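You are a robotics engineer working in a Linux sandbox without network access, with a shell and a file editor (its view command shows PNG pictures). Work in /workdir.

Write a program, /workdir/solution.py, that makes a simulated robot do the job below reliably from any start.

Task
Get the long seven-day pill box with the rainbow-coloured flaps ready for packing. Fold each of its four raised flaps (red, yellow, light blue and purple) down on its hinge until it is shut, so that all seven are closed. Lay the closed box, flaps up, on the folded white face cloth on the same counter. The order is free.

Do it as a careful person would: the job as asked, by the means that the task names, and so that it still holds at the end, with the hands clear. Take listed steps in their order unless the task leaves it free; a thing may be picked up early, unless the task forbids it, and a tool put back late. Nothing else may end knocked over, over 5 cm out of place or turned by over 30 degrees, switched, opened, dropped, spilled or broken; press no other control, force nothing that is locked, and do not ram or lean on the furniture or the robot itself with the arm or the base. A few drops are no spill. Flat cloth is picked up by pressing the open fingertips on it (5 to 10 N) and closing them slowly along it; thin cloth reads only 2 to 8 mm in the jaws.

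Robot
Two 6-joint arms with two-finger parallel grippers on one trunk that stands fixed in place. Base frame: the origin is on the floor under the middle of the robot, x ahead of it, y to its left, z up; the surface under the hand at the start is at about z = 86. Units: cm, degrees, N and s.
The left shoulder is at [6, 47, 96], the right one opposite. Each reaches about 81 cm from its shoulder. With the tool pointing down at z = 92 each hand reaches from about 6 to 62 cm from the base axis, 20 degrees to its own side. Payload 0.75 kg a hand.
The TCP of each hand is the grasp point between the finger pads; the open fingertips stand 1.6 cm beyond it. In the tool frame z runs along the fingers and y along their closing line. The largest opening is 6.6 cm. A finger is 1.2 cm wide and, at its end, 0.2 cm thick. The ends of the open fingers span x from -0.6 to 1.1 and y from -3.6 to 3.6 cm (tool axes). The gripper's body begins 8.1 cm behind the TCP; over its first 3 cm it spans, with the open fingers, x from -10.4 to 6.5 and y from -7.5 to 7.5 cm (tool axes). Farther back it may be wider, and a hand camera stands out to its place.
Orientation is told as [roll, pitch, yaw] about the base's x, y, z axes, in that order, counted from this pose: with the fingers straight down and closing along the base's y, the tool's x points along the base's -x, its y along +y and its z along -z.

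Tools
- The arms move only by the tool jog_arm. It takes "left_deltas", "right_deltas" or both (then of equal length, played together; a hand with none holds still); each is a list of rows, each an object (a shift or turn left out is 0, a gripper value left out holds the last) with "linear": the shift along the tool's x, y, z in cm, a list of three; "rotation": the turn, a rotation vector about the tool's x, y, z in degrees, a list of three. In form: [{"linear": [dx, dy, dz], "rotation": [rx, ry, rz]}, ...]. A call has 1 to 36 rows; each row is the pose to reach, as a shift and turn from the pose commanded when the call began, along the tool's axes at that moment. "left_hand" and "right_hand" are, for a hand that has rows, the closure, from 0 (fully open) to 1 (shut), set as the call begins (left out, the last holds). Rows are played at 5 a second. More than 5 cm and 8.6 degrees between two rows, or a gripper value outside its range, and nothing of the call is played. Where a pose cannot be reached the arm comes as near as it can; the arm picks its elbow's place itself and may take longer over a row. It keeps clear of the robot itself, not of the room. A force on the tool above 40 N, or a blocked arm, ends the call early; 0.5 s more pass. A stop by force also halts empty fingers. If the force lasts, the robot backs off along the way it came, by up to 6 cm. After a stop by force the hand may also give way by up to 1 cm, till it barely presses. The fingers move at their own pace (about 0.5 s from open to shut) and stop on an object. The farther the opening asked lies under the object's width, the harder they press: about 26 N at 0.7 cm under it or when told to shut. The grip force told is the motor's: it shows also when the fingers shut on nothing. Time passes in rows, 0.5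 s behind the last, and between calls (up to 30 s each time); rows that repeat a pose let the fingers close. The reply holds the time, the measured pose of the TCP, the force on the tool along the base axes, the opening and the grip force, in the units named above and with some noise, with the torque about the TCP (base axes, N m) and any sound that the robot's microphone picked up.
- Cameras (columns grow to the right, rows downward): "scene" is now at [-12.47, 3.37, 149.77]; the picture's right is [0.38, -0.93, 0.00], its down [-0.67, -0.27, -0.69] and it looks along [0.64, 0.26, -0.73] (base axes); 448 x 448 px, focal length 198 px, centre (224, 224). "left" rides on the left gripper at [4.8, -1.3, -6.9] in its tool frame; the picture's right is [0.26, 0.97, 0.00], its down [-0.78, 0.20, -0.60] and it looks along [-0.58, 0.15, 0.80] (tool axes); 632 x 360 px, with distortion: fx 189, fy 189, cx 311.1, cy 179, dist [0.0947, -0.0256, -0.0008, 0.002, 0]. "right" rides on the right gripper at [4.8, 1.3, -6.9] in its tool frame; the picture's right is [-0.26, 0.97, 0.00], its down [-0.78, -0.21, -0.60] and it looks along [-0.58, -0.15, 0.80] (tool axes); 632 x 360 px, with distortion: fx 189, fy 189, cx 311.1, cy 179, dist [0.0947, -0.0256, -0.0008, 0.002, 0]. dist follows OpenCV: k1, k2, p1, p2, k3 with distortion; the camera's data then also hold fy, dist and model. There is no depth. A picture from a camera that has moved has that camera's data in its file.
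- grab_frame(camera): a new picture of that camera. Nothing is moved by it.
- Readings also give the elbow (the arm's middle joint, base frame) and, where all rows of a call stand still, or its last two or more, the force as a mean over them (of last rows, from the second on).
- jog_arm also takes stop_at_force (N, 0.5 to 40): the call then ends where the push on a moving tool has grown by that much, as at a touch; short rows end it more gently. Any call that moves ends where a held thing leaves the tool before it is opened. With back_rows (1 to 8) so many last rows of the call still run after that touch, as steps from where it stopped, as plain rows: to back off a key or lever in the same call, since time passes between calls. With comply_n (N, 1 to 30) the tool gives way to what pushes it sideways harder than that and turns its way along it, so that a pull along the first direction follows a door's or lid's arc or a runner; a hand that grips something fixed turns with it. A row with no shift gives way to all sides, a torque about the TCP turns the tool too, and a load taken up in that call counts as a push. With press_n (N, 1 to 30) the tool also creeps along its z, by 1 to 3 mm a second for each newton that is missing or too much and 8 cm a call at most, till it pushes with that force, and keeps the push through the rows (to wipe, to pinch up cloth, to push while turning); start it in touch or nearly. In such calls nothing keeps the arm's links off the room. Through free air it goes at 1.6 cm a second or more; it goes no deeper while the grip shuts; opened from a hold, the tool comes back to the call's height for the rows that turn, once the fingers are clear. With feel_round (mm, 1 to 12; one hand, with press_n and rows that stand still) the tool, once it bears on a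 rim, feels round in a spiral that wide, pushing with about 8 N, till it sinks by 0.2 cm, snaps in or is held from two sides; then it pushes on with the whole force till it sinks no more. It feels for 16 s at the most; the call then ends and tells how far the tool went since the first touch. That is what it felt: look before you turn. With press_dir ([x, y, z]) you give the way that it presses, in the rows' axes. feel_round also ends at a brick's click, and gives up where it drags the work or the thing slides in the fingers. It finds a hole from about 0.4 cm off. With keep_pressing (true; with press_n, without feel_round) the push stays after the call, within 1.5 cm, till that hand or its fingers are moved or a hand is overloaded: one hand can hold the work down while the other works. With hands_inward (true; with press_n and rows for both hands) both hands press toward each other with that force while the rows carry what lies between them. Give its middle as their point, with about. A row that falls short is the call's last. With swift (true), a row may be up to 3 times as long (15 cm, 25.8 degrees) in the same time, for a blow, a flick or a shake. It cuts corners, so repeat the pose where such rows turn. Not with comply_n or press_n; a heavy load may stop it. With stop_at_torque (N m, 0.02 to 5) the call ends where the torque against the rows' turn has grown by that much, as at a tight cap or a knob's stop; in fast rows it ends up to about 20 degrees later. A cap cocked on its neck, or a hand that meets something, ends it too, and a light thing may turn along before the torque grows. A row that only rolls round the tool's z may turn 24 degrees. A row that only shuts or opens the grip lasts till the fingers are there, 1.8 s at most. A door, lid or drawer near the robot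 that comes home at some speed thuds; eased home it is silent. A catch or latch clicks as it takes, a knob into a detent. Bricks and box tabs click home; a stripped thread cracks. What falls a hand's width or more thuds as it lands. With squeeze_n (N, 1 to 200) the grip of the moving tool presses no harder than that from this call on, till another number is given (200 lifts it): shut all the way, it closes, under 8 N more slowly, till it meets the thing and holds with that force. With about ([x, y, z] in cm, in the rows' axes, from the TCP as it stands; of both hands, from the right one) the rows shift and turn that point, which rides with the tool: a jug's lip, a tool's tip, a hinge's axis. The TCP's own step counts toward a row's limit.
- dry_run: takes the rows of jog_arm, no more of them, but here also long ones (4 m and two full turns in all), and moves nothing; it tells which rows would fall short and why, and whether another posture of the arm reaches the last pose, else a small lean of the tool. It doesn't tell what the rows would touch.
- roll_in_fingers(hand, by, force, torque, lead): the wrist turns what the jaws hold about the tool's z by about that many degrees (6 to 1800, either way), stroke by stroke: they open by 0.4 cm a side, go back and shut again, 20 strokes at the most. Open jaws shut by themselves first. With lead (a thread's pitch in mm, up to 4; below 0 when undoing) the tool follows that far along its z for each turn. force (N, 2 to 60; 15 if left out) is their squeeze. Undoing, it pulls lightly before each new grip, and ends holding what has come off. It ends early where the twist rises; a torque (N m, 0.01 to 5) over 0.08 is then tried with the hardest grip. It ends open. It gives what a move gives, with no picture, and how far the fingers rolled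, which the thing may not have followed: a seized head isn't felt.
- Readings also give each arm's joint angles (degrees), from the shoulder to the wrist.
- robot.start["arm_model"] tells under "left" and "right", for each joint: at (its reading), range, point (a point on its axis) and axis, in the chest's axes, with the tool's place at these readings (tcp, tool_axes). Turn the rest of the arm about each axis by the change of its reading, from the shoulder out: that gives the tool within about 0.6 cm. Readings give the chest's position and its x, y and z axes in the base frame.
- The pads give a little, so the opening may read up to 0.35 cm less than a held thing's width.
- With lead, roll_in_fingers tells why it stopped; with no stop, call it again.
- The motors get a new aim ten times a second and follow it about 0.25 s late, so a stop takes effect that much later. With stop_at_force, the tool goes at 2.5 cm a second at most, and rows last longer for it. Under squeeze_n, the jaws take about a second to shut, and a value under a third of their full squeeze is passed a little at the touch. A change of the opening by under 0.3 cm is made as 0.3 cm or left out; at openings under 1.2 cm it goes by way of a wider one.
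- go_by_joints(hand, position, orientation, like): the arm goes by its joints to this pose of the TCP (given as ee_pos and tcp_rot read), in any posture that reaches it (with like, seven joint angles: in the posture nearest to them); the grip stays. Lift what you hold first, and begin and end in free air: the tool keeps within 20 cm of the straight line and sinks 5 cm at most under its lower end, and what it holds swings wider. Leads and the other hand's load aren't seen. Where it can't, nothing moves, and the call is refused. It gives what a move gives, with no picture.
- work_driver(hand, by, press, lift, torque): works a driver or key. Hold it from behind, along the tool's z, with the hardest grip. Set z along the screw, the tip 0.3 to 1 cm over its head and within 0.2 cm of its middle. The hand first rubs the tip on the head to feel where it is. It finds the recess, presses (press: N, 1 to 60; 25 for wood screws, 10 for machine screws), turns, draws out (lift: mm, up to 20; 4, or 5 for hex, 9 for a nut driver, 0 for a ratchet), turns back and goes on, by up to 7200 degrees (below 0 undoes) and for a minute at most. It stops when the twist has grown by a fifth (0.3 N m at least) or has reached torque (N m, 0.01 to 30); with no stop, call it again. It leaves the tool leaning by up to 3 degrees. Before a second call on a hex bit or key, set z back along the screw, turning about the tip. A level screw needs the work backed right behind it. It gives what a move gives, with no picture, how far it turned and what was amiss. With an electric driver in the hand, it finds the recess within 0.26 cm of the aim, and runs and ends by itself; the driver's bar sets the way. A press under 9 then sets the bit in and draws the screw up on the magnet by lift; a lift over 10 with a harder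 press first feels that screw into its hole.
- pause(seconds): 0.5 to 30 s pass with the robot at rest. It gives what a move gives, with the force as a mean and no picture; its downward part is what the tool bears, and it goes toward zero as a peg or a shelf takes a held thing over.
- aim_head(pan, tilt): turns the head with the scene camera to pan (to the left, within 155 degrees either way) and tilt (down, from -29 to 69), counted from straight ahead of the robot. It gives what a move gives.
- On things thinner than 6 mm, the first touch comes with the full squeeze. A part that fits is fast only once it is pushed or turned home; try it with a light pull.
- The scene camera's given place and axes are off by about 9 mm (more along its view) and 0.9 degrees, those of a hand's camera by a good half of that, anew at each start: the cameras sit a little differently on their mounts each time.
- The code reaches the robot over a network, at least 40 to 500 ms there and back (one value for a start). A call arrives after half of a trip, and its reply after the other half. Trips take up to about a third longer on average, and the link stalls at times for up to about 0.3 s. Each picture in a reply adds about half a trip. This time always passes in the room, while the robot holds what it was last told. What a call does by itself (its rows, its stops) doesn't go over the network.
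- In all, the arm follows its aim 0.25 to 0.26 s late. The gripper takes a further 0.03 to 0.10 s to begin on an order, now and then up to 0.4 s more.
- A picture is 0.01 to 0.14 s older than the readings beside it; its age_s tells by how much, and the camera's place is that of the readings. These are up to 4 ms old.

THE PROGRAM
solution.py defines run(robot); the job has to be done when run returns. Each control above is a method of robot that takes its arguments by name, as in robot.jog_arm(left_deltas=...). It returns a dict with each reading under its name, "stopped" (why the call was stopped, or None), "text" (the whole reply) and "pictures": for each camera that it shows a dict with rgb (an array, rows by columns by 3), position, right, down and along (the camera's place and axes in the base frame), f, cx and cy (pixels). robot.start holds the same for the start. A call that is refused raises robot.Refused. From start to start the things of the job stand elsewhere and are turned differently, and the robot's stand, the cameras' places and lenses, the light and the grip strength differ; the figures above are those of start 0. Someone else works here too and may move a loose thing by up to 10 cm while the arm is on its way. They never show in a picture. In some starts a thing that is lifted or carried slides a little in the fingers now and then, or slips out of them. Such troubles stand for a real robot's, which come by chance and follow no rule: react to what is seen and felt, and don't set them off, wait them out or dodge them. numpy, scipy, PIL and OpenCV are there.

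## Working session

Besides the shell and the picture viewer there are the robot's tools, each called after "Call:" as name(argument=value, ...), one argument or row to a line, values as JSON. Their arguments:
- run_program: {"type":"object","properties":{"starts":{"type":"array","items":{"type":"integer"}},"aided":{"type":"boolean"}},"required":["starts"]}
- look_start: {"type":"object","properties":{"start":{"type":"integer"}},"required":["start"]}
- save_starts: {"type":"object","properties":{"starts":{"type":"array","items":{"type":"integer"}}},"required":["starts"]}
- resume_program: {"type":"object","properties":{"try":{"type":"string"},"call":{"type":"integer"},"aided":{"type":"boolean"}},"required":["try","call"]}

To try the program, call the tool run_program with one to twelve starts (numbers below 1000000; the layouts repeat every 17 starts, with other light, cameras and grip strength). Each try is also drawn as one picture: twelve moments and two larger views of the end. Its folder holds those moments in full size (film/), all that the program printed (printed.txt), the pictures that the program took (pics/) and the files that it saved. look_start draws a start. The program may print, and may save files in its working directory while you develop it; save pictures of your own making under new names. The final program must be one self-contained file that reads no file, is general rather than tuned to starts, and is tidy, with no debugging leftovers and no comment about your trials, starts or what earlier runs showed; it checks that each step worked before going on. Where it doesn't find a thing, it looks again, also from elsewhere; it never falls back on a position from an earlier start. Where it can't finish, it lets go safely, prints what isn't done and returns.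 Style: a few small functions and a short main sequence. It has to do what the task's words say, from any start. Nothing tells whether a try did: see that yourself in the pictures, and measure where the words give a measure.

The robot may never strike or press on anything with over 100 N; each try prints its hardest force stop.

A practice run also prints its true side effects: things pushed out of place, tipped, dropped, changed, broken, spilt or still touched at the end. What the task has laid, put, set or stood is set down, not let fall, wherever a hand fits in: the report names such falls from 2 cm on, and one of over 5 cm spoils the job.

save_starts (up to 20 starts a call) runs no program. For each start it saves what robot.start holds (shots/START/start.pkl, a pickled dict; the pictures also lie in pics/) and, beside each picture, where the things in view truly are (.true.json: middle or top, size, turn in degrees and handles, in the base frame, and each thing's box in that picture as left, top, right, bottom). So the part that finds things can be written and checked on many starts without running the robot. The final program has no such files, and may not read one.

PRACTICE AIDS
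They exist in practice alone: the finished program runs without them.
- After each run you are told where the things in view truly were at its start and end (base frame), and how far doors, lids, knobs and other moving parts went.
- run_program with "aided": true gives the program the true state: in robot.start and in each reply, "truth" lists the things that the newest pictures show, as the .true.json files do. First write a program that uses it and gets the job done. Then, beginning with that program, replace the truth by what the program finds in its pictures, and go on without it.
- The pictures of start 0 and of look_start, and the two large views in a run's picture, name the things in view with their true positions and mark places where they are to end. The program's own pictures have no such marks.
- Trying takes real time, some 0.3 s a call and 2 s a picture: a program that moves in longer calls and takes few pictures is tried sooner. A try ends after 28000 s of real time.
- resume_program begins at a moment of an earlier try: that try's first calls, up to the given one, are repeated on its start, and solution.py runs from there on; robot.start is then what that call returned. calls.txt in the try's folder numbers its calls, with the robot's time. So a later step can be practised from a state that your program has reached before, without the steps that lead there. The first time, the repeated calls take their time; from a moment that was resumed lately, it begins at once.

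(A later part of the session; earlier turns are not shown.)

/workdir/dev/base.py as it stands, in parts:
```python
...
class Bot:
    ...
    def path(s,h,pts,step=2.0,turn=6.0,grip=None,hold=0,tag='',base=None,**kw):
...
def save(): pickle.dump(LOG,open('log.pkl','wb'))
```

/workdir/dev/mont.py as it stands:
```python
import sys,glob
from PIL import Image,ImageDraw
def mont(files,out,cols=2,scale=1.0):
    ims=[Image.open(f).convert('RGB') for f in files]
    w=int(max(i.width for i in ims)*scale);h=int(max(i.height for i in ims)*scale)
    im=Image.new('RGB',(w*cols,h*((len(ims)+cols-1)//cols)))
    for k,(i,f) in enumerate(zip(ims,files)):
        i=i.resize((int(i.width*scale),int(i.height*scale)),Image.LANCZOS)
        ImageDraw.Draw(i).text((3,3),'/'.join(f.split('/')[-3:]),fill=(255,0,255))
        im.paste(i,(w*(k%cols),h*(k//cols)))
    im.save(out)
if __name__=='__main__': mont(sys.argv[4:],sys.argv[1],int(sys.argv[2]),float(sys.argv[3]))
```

View /tmp/a.png

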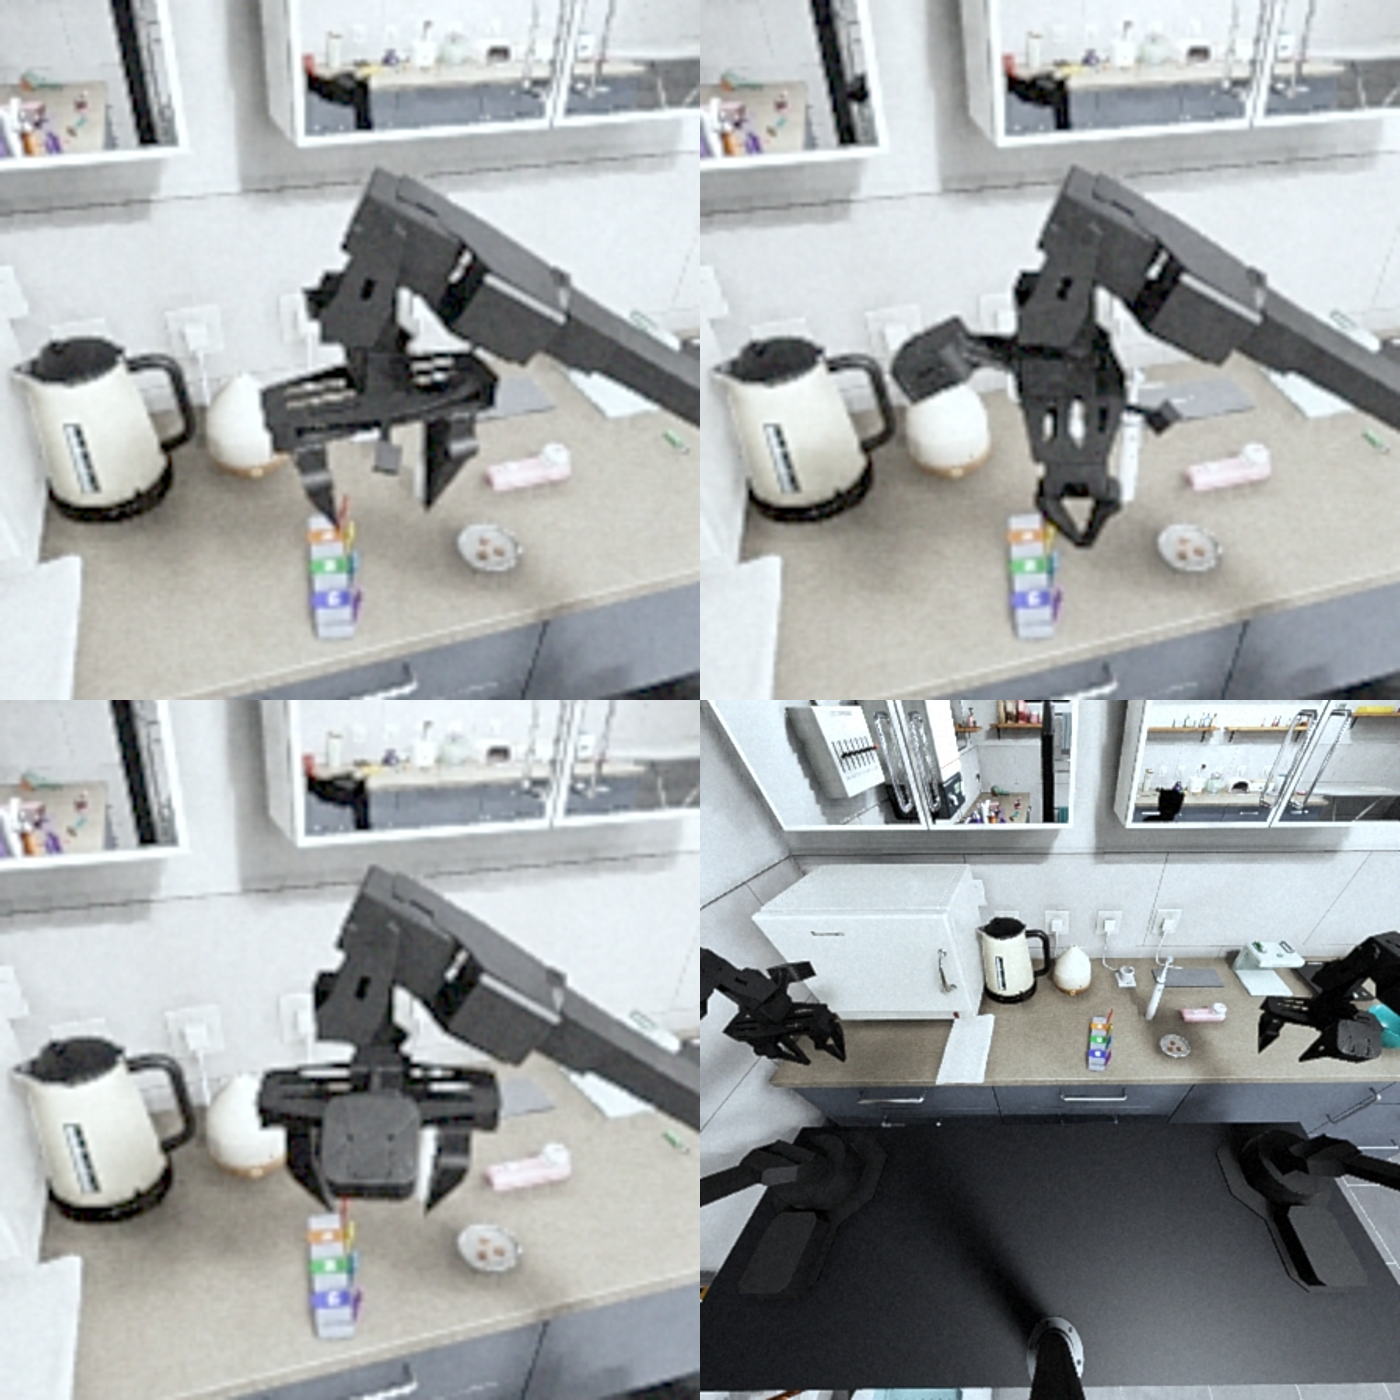

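View /tmp/b.png

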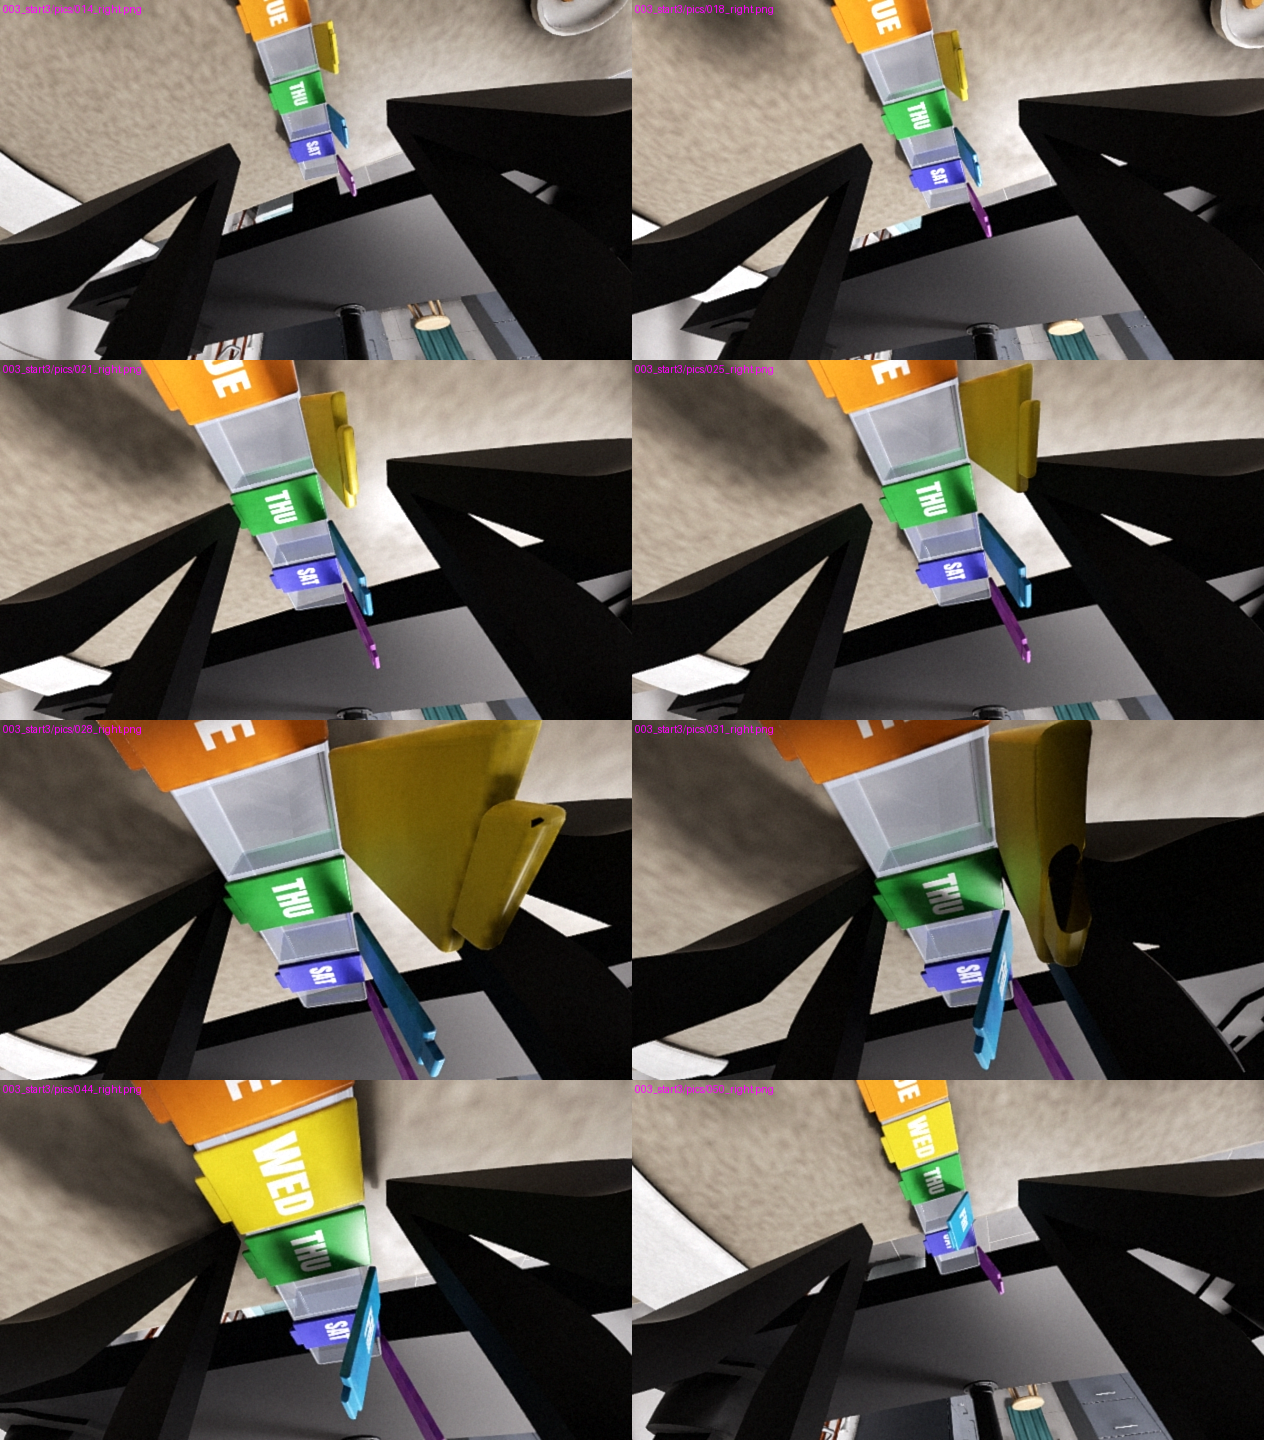

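```bash
cd /workdir; python3 - <<'E'
import pickle,json,numpy as np,cv2
names=['Monday','Tuesday','Wednesday','Thursday','Friday','Saturday','Sunday']
rows=[]
for s in range(17):
    d=pickle.load(open(f'shots/{s}/start.pkl','rb'))
    for c in ['scene','left','right']:
        p=d['pictures'][c]; rgb=p['rgb']
        hsv=cv2.cvtColor(rgb.astype(np.float32)/255,cv2.COLOR_RGB2HSV)
        H,S,V=hsv[...,0],hsv[...,1],hsv[...,2]
        m=(S>0.45)&(V>0.15)&(S*V>0.15)
        th={t['name']:t for t in json.load(open(f'shots/{s}/pics/000_{c}.true.json'))['things']}
        if 'pill box' not in th or 'box' not in th['pill box']: continue
        l,t,r,b=th['pill box']['box']; pad=10 if c=='scene' else 40
        roi=np.zeros_like(m); roi[max(0,t-pad):b+pad,max(0,l-pad):r+pad]=1
        bg=roi&~m&(V>0.25)
        mm=m&roi
        out=f'{s:2d} {c:5s} bg H{np.median(H[bg]):3.0f} S{np.median(S[bg]):.2f} V{np.median(V[bg]):.2f} |'
        for lo,hi in [(335,373),(13,40),(40,75),(90,170),(170,218),(218,265),(265,335)]:
            h=(H-lo)%360
            k=mm&(h<hi-lo)
            if k.sum()>5: out+=f' {np.median(h[k])+lo:3.0f}±{h[k].std():2.0f}/{np.median(S[k]):.2f}/{np.median(V[k]):.2f}'
            else: out+=' '*17
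        print(out)
E
```

```text
 0 scene bg H 39 S0.22 V0.53 | 362± 4/0.64/0.83  26± 5/0.57/0.73  53± 3/0.67/0.88 126± 8/0.53/0.56 196± 4/0.62/0.80 240± 3/0.56/0.57 291± 2/0.55/0.72
 0 left  bg H 39 S0.21 V0.56 | 361± 3/0.69/0.85  29± 4/0.65/0.69                  130± 2/0.57/0.31                                                   
 0 right bg H 43 S0.18 V0.49 |                                                    134± 1/0.53/0.34 196± 2/0.76/0.78 239± 2/0.66/0.62 286± 1/0.63/0.67
 1 scene bg H 37 S0.26 V0.68 | 364± 3/0.80/0.36  24± 7/0.55/0.55  43± 1/0.57/0.66 116± 2/0.49/0.69                  243± 4/0.53/0.68                 
 1 left  bg H 34 S0.31 V0.73 |                   27± 4/0.85/0.18                                   196± 2/0.73/0.40 245± 1/0.58/0.78 311± 3/0.67/0.36
 1 right bg H 34 S0.33 V0.74 | 364± 3/0.76/0.60  27± 5/0.83/0.74  49± 4/0.59/0.95                  195± 2/0.56/0.65 246± 2/0.55/0.81 307±12/0.51/0.81
 2 scene bg H 33 S0.29 V0.54 | 367± 2/0.55/0.56  30± 5/0.60/0.79  52±10/0.51/0.53 120± 4/0.54/0.63 216± 2/0.52/0.50 244± 8/0.54/0.59                 
 2 left  bg H 34 S0.25 V0.62 |                   33± 3/0.81/0.91  46± 2/0.65/0.63 125± 5/0.63/0.68 201± 5/0.54/0.54 242± 1/0.60/0.73 307± 4/0.48/0.48
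 2 right bg H 34 S0.27 V0.63 | 365± 2/0.84/0.55  32± 3/0.85/0.89  48± 2/0.82/0.54 124± 4/0.63/0.68 205± 6/0.73/0.49 243± 1/0.60/0.76 303± 3/0.52/0.42
 3 scene bg H 55 S0.10 V0.65 |                   34± 5/0.52/0.75  43± 2/0.58/0.46 131± 4/0.51/0.72                  237± 4/0.54/0.77 274± 5/0.51/0.45
 3 left  bg H 36 S0.16 V0.72 |                   38± 9/0.62/0.47  45± 2/0.90/0.56 127± 4/0.59/0.76 203± 1/0.83/0.39 242± 1/0.60/0.82 296± 3/0.69/0.30
 3 right bg H 33 S0.17 V0.76 | 363± 2/0.56/0.84  33± 3/0.72/0.87  43± 3/0.61/0.50                  201± 2/0.54/0.84 241± 2/0.60/0.87 294± 6/0.48/0.86
 4 scene bg H 30 S0.32 V0.70 | 364± 3/0.74/0.83  29± 6/0.60/0.86  48± 4/0.71/0.96 116± 5/0.52/0.72 198± 2/0.70/0.73 247± 2/0.55/0.70 307± 5/0.61/0.69
 4 left  bg H 32 S0.27 V0.64 |                   32± 3/0.77/0.94  46± 4/0.62/0.49 123± 3/0.60/0.74 198± 2/0.76/0.74 244± 1/0.62/0.78 302± 2/0.63/0.67
 4 right bg H 30 S0.33 V0.78 |                   35± 4/0.71/0.98  41± 1/0.52/1.00 119± 3/0.57/0.84 196± 2/0.71/0.80 246± 3/0.59/0.85 308± 4/0.62/0.82
 5 scene bg H 39 S0.31 V0.51 | 365± 3/0.71/0.73  28± 5/0.66/0.75  54± 5/0.72/0.71 122± 5/0.55/0.59 196± 4/0.61/0.75 242± 4/0.61/0.56 299± 4/0.51/0.73
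 5 left  bg H 38 S0.35 V0.45 | 367± 2/0.83/0.40  28± 5/0.89/0.73  45± 6/0.80/0.43 119± 5/0.65/0.57 195± 6/0.71/0.32 242± 4/0.62/0.58 316± 5/0.60/0.34
 5 right bg H 38 S0.32 V0.47 | 363± 2/0.80/0.76  29± 2/0.91/0.75  53± 3/0.81/0.83 122± 2/0.65/0.56 195± 2/0.75/0.74 242± 1/0.62/0.62 306± 2/0.50/0.38
 6 scene bg H 30 S0.35 V0.47 | 364± 2/0.53/0.63  25± 4/0.65/0.65  47± 9/0.57/0.70 111± 7/0.58/0.42 200± 2/0.54/0.47 246± 9/0.65/0.38 314± 6/0.53/0.52
 6 left  bg H 33 S0.29 V0.49 | 366± 2/0.65/0.44  29± 4/0.84/0.73  49± 3/0.65/0.76 123±11/0.63/0.55 198± 7/0.59/0.64 243± 4/0.66/0.58 301±12/0.52/0.62
 6 right bg H 30 S0.31 V0.59 | 364± 2/0.67/0.84  28± 3/0.83/0.82  50± 5/0.68/0.89 121± 6/0.61/0.60 199± 5/0.62/0.75 244± 6/0.60/0.69 306± 3/0.54/0.68
 7 scene bg H 34 S0.29 V0.45 | 368± 4/0.85/0.30  33± 6/0.61/0.82  48±10/0.70/0.34 122±10/0.52/0.64 207± 6/0.83/0.22 242± 7/0.61/0.45 320± 4/0.66/0.27
 7 left  bg H 36 S0.30 V0.48 |                                                                     198± 6/0.82/0.20 243± 4/0.59/0.66 314± 5/0.72/0.24
 7 right bg H 31 S0.37 V0.60 |                   31± 1/0.46/0.36                  119± 4/0.63/0.77 196± 1/0.76/0.70 245± 2/0.63/0.72 311± 4/0.65/0.71
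 8 scene bg H 39 S0.20 V0.58 | 364± 3/0.68/0.33  25± 5/0.65/0.58  44± 1/0.66/0.45 125± 2/0.55/0.60 202± 6/0.66/0.40 240± 1/0.57/0.67 288± 5/0.68/0.29
 8 left  bg H 42 S0.17 V0.61 | 362± 2/0.88/0.31  29± 3/0.82/0.70                                                    239± 1/0.60/0.77 289± 2/0.69/0.35
 8 right bg H 51 S0.13 V0.61 |                                                                                      238± 1/0.62/0.82 287± 3/0.51/0.48
 9 scene bg H 46 S0.20 V0.51 |                   34± 7/0.60/0.78  52± 8/0.54/0.42 125±12/0.52/0.63 206± 4/0.51/0.35 236± 7/0.57/0.59                 
 9 left  bg H 32 S0.29 V0.53 | 364± 3/0.90/0.33  33± 5/0.87/0.86  43± 2/0.91/0.37 123± 3/0.64/0.62 198± 2/0.76/0.23                                  
 9 right bg H 38 S0.27 V0.56 |                   34± 3/0.86/0.91  47± 1/0.91/0.56 125± 2/0.66/0.69 202± 1/0.85/0.42 242± 1/0.62/0.74 298± 3/0.68/0.36
10 scene bg H 32 S0.31 V0.50 | 364± 3/0.70/0.53  27± 4/0.69/0.66  47± 5/0.60/0.65 116± 8/0.56/0.45 203± 6/0.60/0.42 243± 8/0.63/0.41 311± 6/0.58/0.37
10 left  bg H 33 S0.28 V0.57 | 363± 2/0.77/0.68  26± 5/0.76/0.69  45± 2/0.75/0.64                                                                    
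10 right bg H 32 S0.29 V0.53 | 366± 2/0.59/0.72  28± 4/0.74/0.75  50± 7/0.62/0.75 120± 8/0.56/0.51 203± 5/0.58/0.61 232± 8/0.64/0.39 308± 3/0.47/0.60
11 scene bg H 33 S0.32 V0.42 | 371± 1/0.69/0.42  23± 7/0.63/0.49  43± 2/0.62/0.51 115± 5/0.57/0.34                  245± 4/0.63/0.42 292±14/0.51/0.35
11 left  bg H 31 S0.32 V0.47 |                   38± 2/0.58/0.38  44± 4/0.65/0.44 117± 4/0.64/0.42 199± 2/0.85/0.27 244± 2/0.68/0.49 311± 3/0.77/0.25
11 right bg H 34 S0.28 V0.47 | 368± 2/0.67/0.52  26± 4/0.75/0.61  47± 2/0.58/0.78 123±15/0.68/0.39 197± 8/0.57/0.61                                  
12 scene bg H 31 S0.35 V0.59 | 369± 2/0.57/0.65  25± 7/0.54/0.63  43± 1/0.54/0.92 116± 7/0.54/0.62                  247± 4/0.58/0.56                 
12 left  bg H 33 S0.31 V0.59 | 369± 2/0.62/0.59  32± 5/0.75/0.83                  112± 4/0.49/0.50                                                   
12 right bg H 42 S0.23 V0.58 | 363± 2/0.63/0.77  32± 3/0.69/0.71  59± 4/0.59/0.88 125± 5/0.63/0.72 197± 5/0.60/0.85 240± 4/0.64/0.77 292± 2/0.50/0.75
13 scene bg H 46 S0.18 V0.53 | 365± 3/0.71/0.59  30± 5/0.61/0.69  51± 3/0.65/0.65 127± 6/0.51/0.62 200± 4/0.70/0.58 238± 3/0.55/0.66 291± 4/0.62/0.51
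13 left  bg H 37 S0.22 V0.51 |                   34± 2/0.83/0.74  50± 2/0.88/0.62 126± 2/0.67/0.60 201± 1/0.85/0.53 242± 1/0.65/0.67 294± 1/0.70/0.47
13 right bg H 30 S0.34 V0.51 | 366± 3/0.70/0.64  31± 4/0.83/0.76  46± 2/0.72/0.72 121± 7/0.64/0.57 195± 7/0.65/0.54 245± 3/0.63/0.61 306±10/0.55/0.61
14 scene bg H 35 S0.24 V0.54 | 364± 4/0.51/0.67  29± 4/0.61/0.74  47± 3/0.55/0.88 130±11/0.53/0.53 198±10/0.53/0.62 243± 6/0.61/0.54 290± 8/0.52/0.65
14 left  bg H 39 S0.25 V0.57 | 368± 3/0.96/0.35  32± 4/0.83/0.89  50± 4/0.79/0.50 125± 8/0.66/0.68 197± 8/0.72/0.35 241± 1/0.65/0.73 296±10/0.56/0.41
14 right bg H 36 S0.25 V0.58 | 363± 2/0.62/0.81  31± 2/0.80/0.85  53± 3/0.62/0.89 125± 5/0.65/0.65 198± 4/0.63/0.80 241± 3/0.65/0.73 298± 3/0.52/0.73
15 scene bg H 36 S0.30 V0.68 |                   33± 5/0.57/0.93  65± 7/0.47/0.60 117± 5/0.50/0.73                  245±10/0.51/0.63                 
15 left  bg H 37 S0.28 V0.76 |                   36± 5/0.80/0.98  44± 4/0.85/0.60 122± 5/0.60/0.86 197± 4/0.68/0.35 243± 7/0.58/0.87                 
15 right bg H 36 S0.31 V0.57 |                                                    123± 1/0.62/0.64 196± 1/0.76/0.68 243± 2/0.59/0.70 301± 3/0.61/0.63
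16 scene bg H 40 S0.15 V0.45 |                   24± 5/0.64/0.47                  132± 7/0.59/0.45 201± 9/0.63/0.32 239± 6/0.61/0.52 274± 4/0.54/0.37
16 left  bg H 47 S0.12 V0.51 |                                    50± 1/0.91/0.39 130± 4/0.68/0.56 204± 2/0.90/0.31 238± 2/0.71/0.67 286± 1/0.79/0.23
16 right bg H 51 S0.09 V0.47 | 363± 2/0.53/0.49                   56± 1/0.53/0.71 132± 6/0.69/0.56 202± 5/0.67/0.78 238± 2/0.73/0.67 283± 3/0.54/0.71
```

```bash
cd /workdir; python3 - <<'E'
import json,numpy as np
names=['Monday','Tuesday','Wednesday','Thursday','Friday','Saturday','Sunday']
acc={}
for s in range(17):
    th={}
    for c in ['scene','left','right']:
        for t in json.load(open(f'shots/{s}/pics/000_{c}.true.json'))['things']: th.setdefault(t['name'],t)
    b=th['pill box']; 
    ls=[(i,th[n+' lid of the pill box']) for i,n in enumerate(names) if n+' lid of the pill box' in th]
    d=np.array(ls[-1][1]['pivot'])-ls[0][1]['pivot']; a=np.arctan2(d[1],d[0])
    B=np.array([[np.cos(a),-np.sin(a),0],[np.sin(a),np.cos(a),0],[0,0,1]]); c=np.array(b['centre']); c[2]=86
    for i,l in ls:
        for k,v in (('pivot',l['pivot']),('centre',l['centre']),('handle',l['handles'][0])):
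            acc.setdefault((i,k),[]).append(B.T@(v-c))
for k in sorted(acc): print(k,np.round(np.mean(acc[k],0),2))
E
python3 - <<'E'
from PIL import Image
im=Image.new('RGB',(1400,1100))
im.paste(Image.open('/workdir/runs/002_start4/pics/028_right.png').crop((180,0,630,180)).resize((1350,540),Image.BICUBIC),(0,0))
im.paste(Image.open('/workdir/runs/003_start3/pics/021_right.png').crop((130,0,580,180)).resize((1350,540),Image.BICUBIC),(0,550))
im.save('/tmp/a.png')
E
```

```text
(0, 'centre') [-7.8   2.55  4.5 ]
(0, 'handle') [-7.8   2.83  6.7 ]
(0, 'pivot') [-7.8  2.1  2.3]
(1, 'centre') [-5.2 -0.1  2.4]
(1, 'handle') [-5.2  -2.31  2.3 ]
(1, 'pivot') [-5.2  2.1  2.3]
(2, 'centre') [-2.59  2.55  4.5 ]
(2, 'handle') [-2.59  2.82  6.7 ]
(2, 'pivot') [-2.6   2.09  2.3 ]
(3, 'centre') [-0.   -0.11  2.4 ]
(3, 'handle') [ 0.01 -2.31  2.3 ]
(3, 'pivot') [0.   2.09 2.3 ]
(4, 'centre') [2.59 2.54 4.5 ]
(4, 'handle') [2.6  2.81 6.7 ]
(4, 'pivot') [2.6  2.09 2.3 ]
(5, 'centre') [ 5.19 -0.11  2.4 ]
(5, 'handle') [ 5.2 -2.3  2.3]
(5, 'pivot') [5.2  2.09 2.3 ]
(6, 'centre') [7.79 2.55 4.5 ]
(6, 'handle') [7.81 2.83 6.7 ]
(6, 'pivot') [7.79 2.1  2.3 ]
```

View /tmp/a.png

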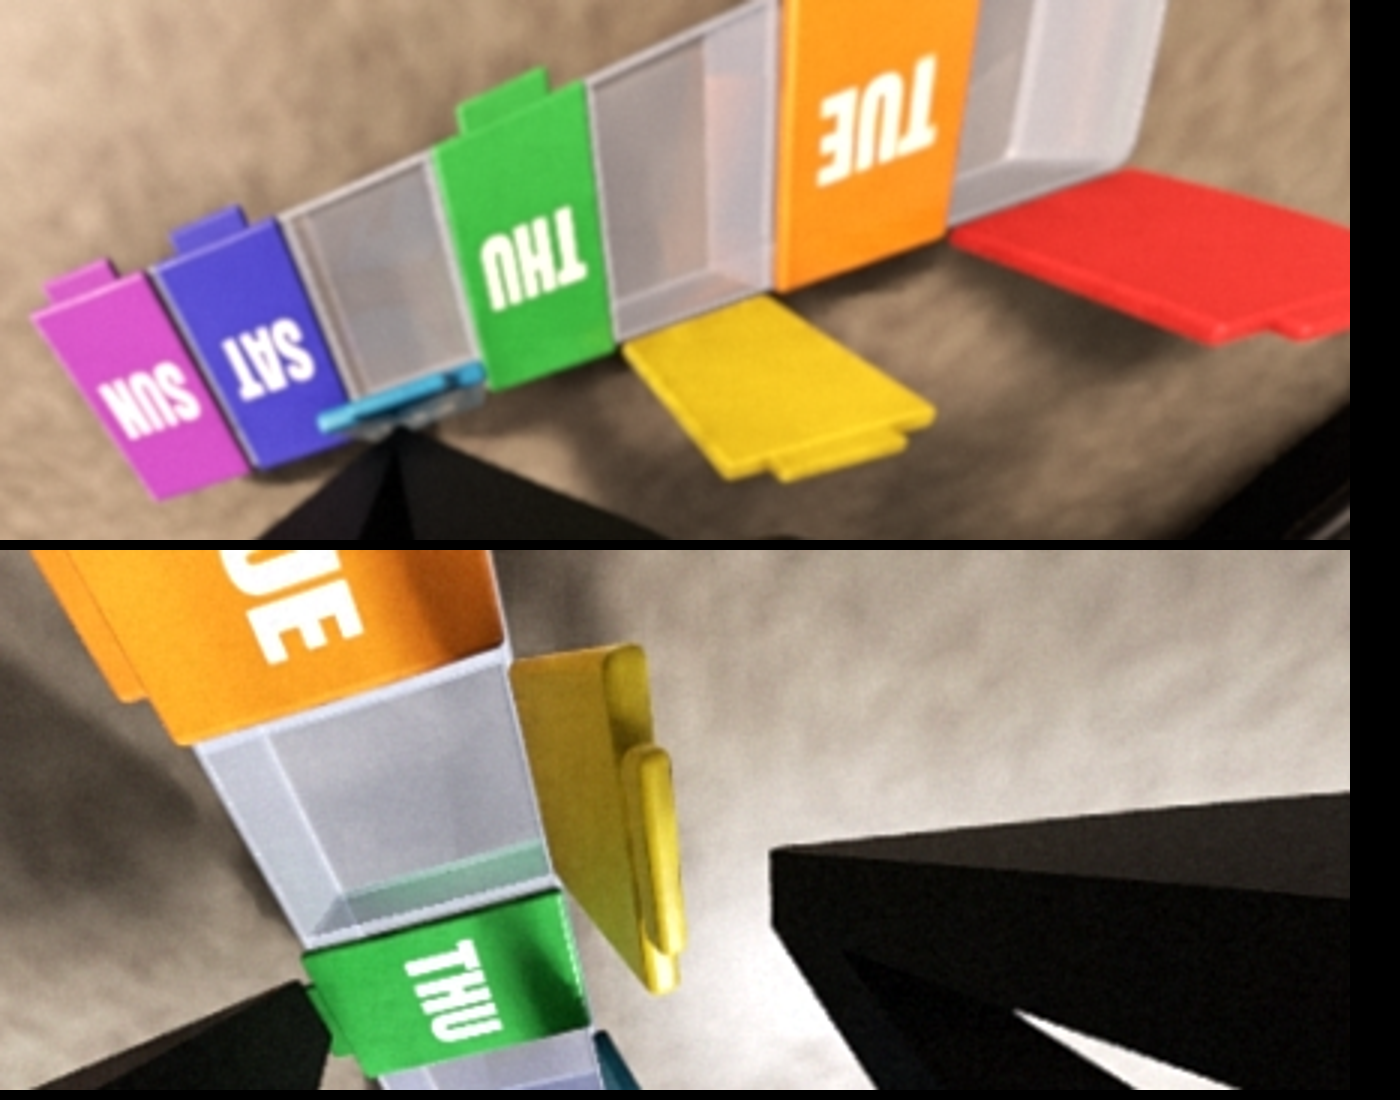

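```bash
cd /workdir; cat > dev/vis.py <<'E'
import itertools
import cv2
import numpy as np
from scipy.optimize import least_squares
from scipy.spatial.transform import Rotation

DOWN = np.diag([-1.0, 1.0, -1.0])
COUNTER = 86.0
PITCH = 2.6
HINGE = np.array([0.0, 2.1, 2.3])
HUES = [(-18, 15), (15, 45), (45, 80), (95, 165), (178, 218), (222, 265), (268, 338)]
def slab(*spans): return np.array(list(itertools.product(*spans)))
PARTS = [slab((-1.22, 1.22), (-4.2, 0.0), (-0.05, 0.2)), slab((-0.7, 0.7), (-4.6, -4.1), (-0.1, 0.08))]

def turn(vector): return Rotation.from_rotvec(np.array(vector, float), degrees=True).as_matrix()
def rot(rpy): return Rotation.from_euler('xyz', rpy, degrees=True).as_matrix() @ DOWN

class View:
    def __init__(self, pic):
        self.rgb = pic['rgb']
        self.origin = np.array(pic['position'], float)
        self.axes = np.array([pic['right'], pic['down'], pic['along']], float).T
        self.f = pic['f']
        self.K = np.array([[pic['f'], 0, pic['cx']], [0, pic.get('fy', pic['f']), pic['cy']], [0, 0, 1.0]])
        self.dist = np.array(pic.get('dist', np.zeros(5)), float)
    def flat(self, points):
        local = (points - self.origin) @ self.axes
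        return local[..., :2] / np.maximum(local[..., 2:], 0.3)
    def pixels(self, points):
        xy = self.flat(points)
        r2 = np.minimum((xy ** 2).sum(-1, keepdims=True), 3.5)
        return xy * (1 + self.dist[0] * r2 + self.dist[1] * r2 ** 2) * self.K.diagonal()[:2] + self.K[:2, 2] - 0.5
    def unbend(self, pixels):
        return cv2.undistortPoints(np.array(pixels, float).reshape(-1, 1, 2) + 0.5, self.K, self.dist).reshape(-1, 2)
    def sample(self, image, points):
        uv = self.pixels(points).astype(np.float32)
        return cv2.remap(image.astype(np.float32), uv[..., 0], uv[..., 1], cv2.INTER_LINEAR)

def flap_masks(rgb):
    hue, sat, val = cv2.split(cv2.cvtColor(cv2.GaussianBlur(rgb.astype(np.float32) / 255, (0, 0), 0.6), cv2.COLOR_RGB2HSV))
    hue = (hue + 20) % 360 - 20
    hue = np.where((hue > 15) & (hue < 60), hue + 12 * (1 - val), hue)
    least = [0.42, 0.52, 0.48, 0.33, 0.36, 0.35, 0.33]
    return [(hue >= lo) & (hue < hi) & (sat > s) & (sat * val > 0.11) for (lo, hi), s in zip(HUES, least)]

STEP=0.5
GRID = np.stack(np.meshgrid(np.arange(12, 68, STEP), np.arange(-62, 50, STEP), [COUNTER], indexing='ij'), -1)[:, :, 0]
def rect(yaw, centre, half, n=26):
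    g = np.stack(np.mgrid[-n:n + 1, -n:n + 1], -1) * STEP @ turn([0, 0, yaw])[:2, :2]
    k = np.clip((np.array(half) - np.abs(g - centre)) / STEP + 0.5, 0, 1).prod(-1)
    return (k / k.sum()).astype(np.float32)
def rough_box(view):
    maps = [view.sample(m, GRID + [0, 0, 2.5]) for m in flap_masks(view.rgb)]
    best = (0,)
    for yaw in range(-180, 180, 6):
        score = sum(np.sqrt(np.maximum(cv2.filter2D(m, -1, rect(yaw, [(i - 3) * PITCH, 0], [1.2, 2.2]),borderType=cv2.BORDER_CONSTANT), 0))*(1 if i%2 else 0.3) for i, m in enumerate(maps))
        at = np.unravel_index(score.argmax(), score.shape)
        if score[at] > best[0]: best = (score[at], GRID[at], yaw)
    return best

def flap_parts(i, angle, pos, axes):
    return [pos + (HINGE + [(i - 3) * PITCH, 0, 0] + part @ turn([-angle, 0, 0]).T) @ axes.T for part in PARTS]
def outside(points, corners):
    hull = corners[cv2.convexHull(corners.astype(np.float32), returnPoints=False)[:, 0]]
    edge = np.roll(hull, -1, 0) - hull
    normal = edge[:, ::-1] * [1, -1] / (np.linalg.norm(edge, axis=1, keepdims=True) + 1e-9)
    return (points @ normal.T - (hull * normal).sum(1)).max(1)
def misfit(view, points, i, angle, pos, axes):
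    return view.f * np.min([outside(points, view.flat(part)) for part in flap_parts(i, angle, pos, axes)], 0)
def outlines(view):
    dark = cv2.dilate((view.rgb.max(2) < 30).astype(np.uint8), np.ones((7, 7), np.uint8)) > 0
    dark[:2] = dark[-2:] = dark[:, :2] = dark[:, -2:] = True
    out = []
    for m in flap_masks(view.rgb):
        m = cv2.morphologyEx(m.astype(np.uint8), cv2.MORPH_OPEN, np.ones((2, 2), np.uint8),anchor=(0,0)) if 0 else m.astype(np.uint8)
        cs = [c[:, 0] for c in cv2.findContours(m, cv2.RETR_EXTERNAL, cv2.CHAIN_APPROX_NONE)[0] if len(c) > 16]
        p = np.concatenate(cs) if cs else np.zeros((0, 2), int)
        p = p[~dark[p[:, 1], p[:, 0]]][::2]
        out.append(view.unbend(p) if len(p) else np.zeros((0, 2)))
    return out
def fit_box(view, pos, yaw):
    edges = outlines(view)
    x = np.r_[pos, yaw, 0, 0, np.zeros(7)]
    pose = lambda x: (x[:3], turn([x[4], x[5], 0]) @ turn([0, 0, x[3]]))
    for reach in (10, 4, 1.5):
        near = []
        for i, e in enumerate(edges):
            options = np.arange(0, 126, 5.0)
            errs = [misfit(view, e, i, a, *pose(x)) for a in options]
            k = np.argmax([(1 / (1 + (r / reach) ** 2)).sum() for r in errs])
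            x[6 + i] = options[k]
            near.append(e[np.abs(errs[k]) < 3 * reach])
        start=x.copy()
        def residual(x):
            r = np.concatenate([misfit(view, e, i, x[6 + i], *pose(x)) + 0.5 for i, e in enumerate(near)])
            r = np.sign(r) * np.sqrt(np.log1p((r / reach*1.5) ** 2))*reach/1.5
            return np.r_[r, (x[2] - COUNTER) * 2, x[4:6] * 0.5, (x[6:]-start[6:])*0.1]
        sol = least_squares(residual, x, x_scale=[1,1,1]+[5]*3+[20]*7, max_nfev=15)
        x = sol.x
    good=[int((np.abs(misfit(view, e, i, x[6 + i], *pose(x))+0.5)<1.2).sum()) for i, e in enumerate(edges)]
    return x, pose(x), good, near
def draw(view, x, pose, near=None, z=2):
    im = cv2.resize(view.rgb, None, fx=z, fy=z, interpolation=cv2.INTER_CUBIC)
    for i in range(7):
        for part in flap_parts(i, x[6 + i], *pose):
            uv = ((view.pixels(part) + 0.5) * z - 0.5).astype(np.float32)
            cv2.polylines(im, [np.round(cv2.convexHull(uv) * 16).astype(np.int32)], True, (255, 255, 255), 1, cv2.LINE_AA, 4)
    return im
E
cat > dev/t1.py <<'E'
import sys,pickle,json,time; sys.path.insert(0,'/workdir/dev')
from vis import *
np.set_printoptions(precision=2,suppress=True,linewidth=200)
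for s in range(17):
    d=pickle.load(open(f'shots/{s}/start.pkl','rb'))
    b=[t for t in json.load(open(f'shots/{s}/pics/000_scene.true.json'))['things'] if t['name']=='pill box'][0]
    t=time.time(); sc,p,y=rough_box(View(d['pictures']['scene']))
    print(s,round(sc,2),p[:2]-b['centre'][:2],(y-b['yaw']+180)%360-180,round(time.time()-t,2))
ims=[]
for run in ['002_start4','003_start3']:
    L=pickle.load(open(f'runs/{run}/log.pkl','rb'))
    box=None
    for tag,r in L:
        for t in r.get('truth',[]):
            if t['name']=='pill box': box=t
        if tag=='grab' and 'right' in r['pictures']:
            v=View(r['pictures']['right']); c=np.array(box['centre'])-[0,0,1.1]
            sc,p,y=rough_box(v); t=time.time()
            x,pose,good,near=fit_box(v,p,y)
            print(run,round(sc,2),p-c,(y-box['yaw']+180)%360-180,'fit',x[:3]-c,round((x[3]-box['yaw']+180)%360-180,1),x[4:6],np.round(x[6:]),good,round(time.time()-t,2))
            ims.append(draw(v,x,pose))
for k,i in enumerate(ims): cv2.imwrite(f'/tmp/f{k:02d}.png',i[...,::-1])
E
python3 dev/t1.py; python3 dev/mont.py /tmp/a.png 2 0.6 /tmp/f{00,01,05,07,10,11,12,20}.png
```

```text
0 2.76 [ 1.8 -0.5] -3.0 0.67
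1 2.24 [ 1.2 -0.8] -2.0 0.65
2 2.09 [-1.  -1.1] -1.0 0.63
3 2.07 [ 2.5 -0.5] 4.0 0.62
4 2.84 [ 3.3 -0.9] 3.0 0.66
5 2.69 [0.8 0.6] 0.0 0.63
6 2.97 [-0.3  0.5] 0.0 0.61
7 2.42 [-1.1 -0.3] -1.0 0.61
8 2.61 [-0.8 -1.3] -4.0 0.6
9 2.3 [-1.1  1.3] -1.0 0.64
10 3.08 [-1.3  1.2] 1.0 0.61
11 2.31 [-0.7  0.3] -2.0 0.61
12 1.8 [0.5 0.4] -9.0 0.6
13 2.71 [0.4 1.6] -2.0 0.61
14 2.67 [-0.1 -0.2] 3.0 0.59
15 1.84 [ 0.5 -0.6] 1.0 0.59
16 2.4 [1.6 0.8] 2.0 0.59
002_start4 2.78 [1.3 0.1 0. ] 3.0 fit [1.12 0.17 0.26] 3.8 [-1.3  -0.15] [66. -4. 96. -5. 95. -3. 97.] [14, 55, 33, 60, 45, 54, 46] 0.37
002_start4 2.86 [1.3 0.1 0. ] 3.0 fit [0.9  0.06 0.07] 4.9 [-0.19 -0.7 ] [ 98.  -4.  95. -12. 124.  -4.  95.] [72, 73, 35, 73, 4, 68, 34] 0.41
002_start4 1.73 [ 1.8 -0.9  0. ] -3.0 fit [ 0.81 -0.31 -0.59] -1.5 [-3.57  0.27] [  0. 125.  83.  -7.  91. -36.  98.] [0, 0, 20, 21, 24, 29, 61] 0.47
002_start4 2.44 [ 0.3 -0.4  0. ] -3.0 fit [-0.07  0.18 -0.33] 5.4 [-1.16  0.14] [-0. -2. 96. -3. 97. -7. 54.] [0, 40, 100, 118, 116, 132, 25] 0.45
002_start4 2.38 [-0.1  0.6  0. ] 3.0 fit [-0.07  0.54 -0.15] 5.6 [-0.64  0.1 ] [-0. -2. 96. -3. 96. -3.  7.] [0, 76, 111, 128, 56, 65, 33] 0.37
002_start4 3.02 [0.3 0.4 0. ] 3.0 fit [ 0.32  0.26 -0.12] 4.9 [-1.21  0.03] [97. -2. 97. -2. 96. -5. -5.] [71, 104, 108, 108, 54, 84, 55] 0.36
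002_start4 2.69 [ 1.3 -0.6  0. ] -3.0 fit [ 0.37 -0.3  -0.35] 4.2 [-1.78  0.22] [97.  2. 97. -6. 96. -5. -4.] [80, 31, 53, 80, 64, 119, 120] 0.51
002_start4 3.01 [ 0.8 -0.1  0. ] -3.0 fit [ 0.35  0.02 -0.18] 4.7 [-1.43  0.1 ] [97. -3. 97. -5. 65. -5. -3.] [128, 87, 105, 127, 16, 102, 97] 0.43
002_start4 2.68 [-0.2  0.4  0. ] -3.0 fit [ 0.3   0.34 -0.08] 4.9 [-1.33 -0.17] [97. -2. 98. -4. -4. -3. -2.] [81, 138, 55, 67, 43, 43, 46] 0.45
002_start4 3.03 [0.7 0.3 0. ] -3.0 fit [ 0.61  0.3  -0.03] 4.3 [-0.89 -0.33] [97. -3. 98. -3. -4. -2. -3.] [116, 92, 55, 90, 57, 45, 53] 0.36
003_start3 2.67 [1.  0.5 0. ] 4.0 fit [1.34 0.55 0.97] -0.5 [-0.58 -1.78] [ 85.   3. 102.   2. 100.   2. 100.] [0, 56, 58, 76, 36, 56, 24] 0.34
003_start3 2.53 [1.  0.5 0. ] -2.0 fit [1.27 0.42 1.02] -0.4 [-1.06 -2.36] [ -0.   0. 103.   2. 101.   3. 100.] [0, 73, 55, 89, 39, 61, 15] 0.33
003_start3 2.58 [0.5 0.5 0. ] 4.0 fit [1.13 0.33 1.08] -0.3 [-1.12 -2.43] [  0.  -0. 104.   1. 101.   3. 101.] [0, 102, 55, 83, 44, 79, 43] 0.36
003_start3 2.53 [0.5 0.5 0. ] 4.0 fit [1.12 0.32 0.94] -0.5 [-1.22 -2.13] [ -0.   1. 104.   2. 101.   4. 102.] [0, 93, 72, 91, 49, 73, 39] 0.39
003_start3 2.45 [0.  0.5 0. ] 4.0 fit [0.99 0.29 0.84] -0.7 [-1.   -1.49] [ -0.   3. 100.   3. 101.   4. 102.] [0, 129, 97, 57, 55, 56, 68] 0.41
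003_start3 2.12 [0.6 1.2 0. ] 3.0 fit [0.85 0.4  0.77] -0.1 [-0.94 -1.27] [ -0.  88.  92.   0.  68.   2. 102.] [0, 23, 32, 50, 84, 57, 75] 0.45
003_start3 1.69 [ 0.4  3.1 -2.8] -3.0 fit [ 1.31  0.22 -0.02] -2.2 [-4.84 -8.1 ] [ -0.   4.  13.  19.  80.   4. 103.] [0, 35, 165, 24, 15, 30, 40] 0.43
003_start3 1.64 [-0.2  3.3 -2.7] -1.0 fit [0.8  1.29 0.94] 2.5 [-2.68 -3.61] [  0.  69. -18.  -1.  78.   4. 110.] [0, 22, 44, 48, 23, 57, 43] 0.43
003_start3 2.36 [-0.2  1.8 -0.2] -1.0 fit [0.91 0.74 0.87] -0.4 [ 0.26 -4.26] [  0.  45.  -3.   2.  69.   6. 102.] [0, 21, 117, 46, 64, 31, 80] 0.42
003_start3 2.51 [0.3 1.2 0. ] 5.0 fit [0.86 0.58 0.94] -0.5 [-0.59 -2.05] [ 80.   1.   0.   1.  66.   3. 102.] [0, 123, 146, 64, 99, 39, 95] 0.46
003_start3 2.76 [0.8 1.2 0. ] 5.0 fit [1.11 0.89 0.79] -0.5 [-0.23 -2.09] [ 85.   3.   3.   2.  67.   4. 101.] [0, 54, 97, 87, 56, 45, 22] 0.37
```

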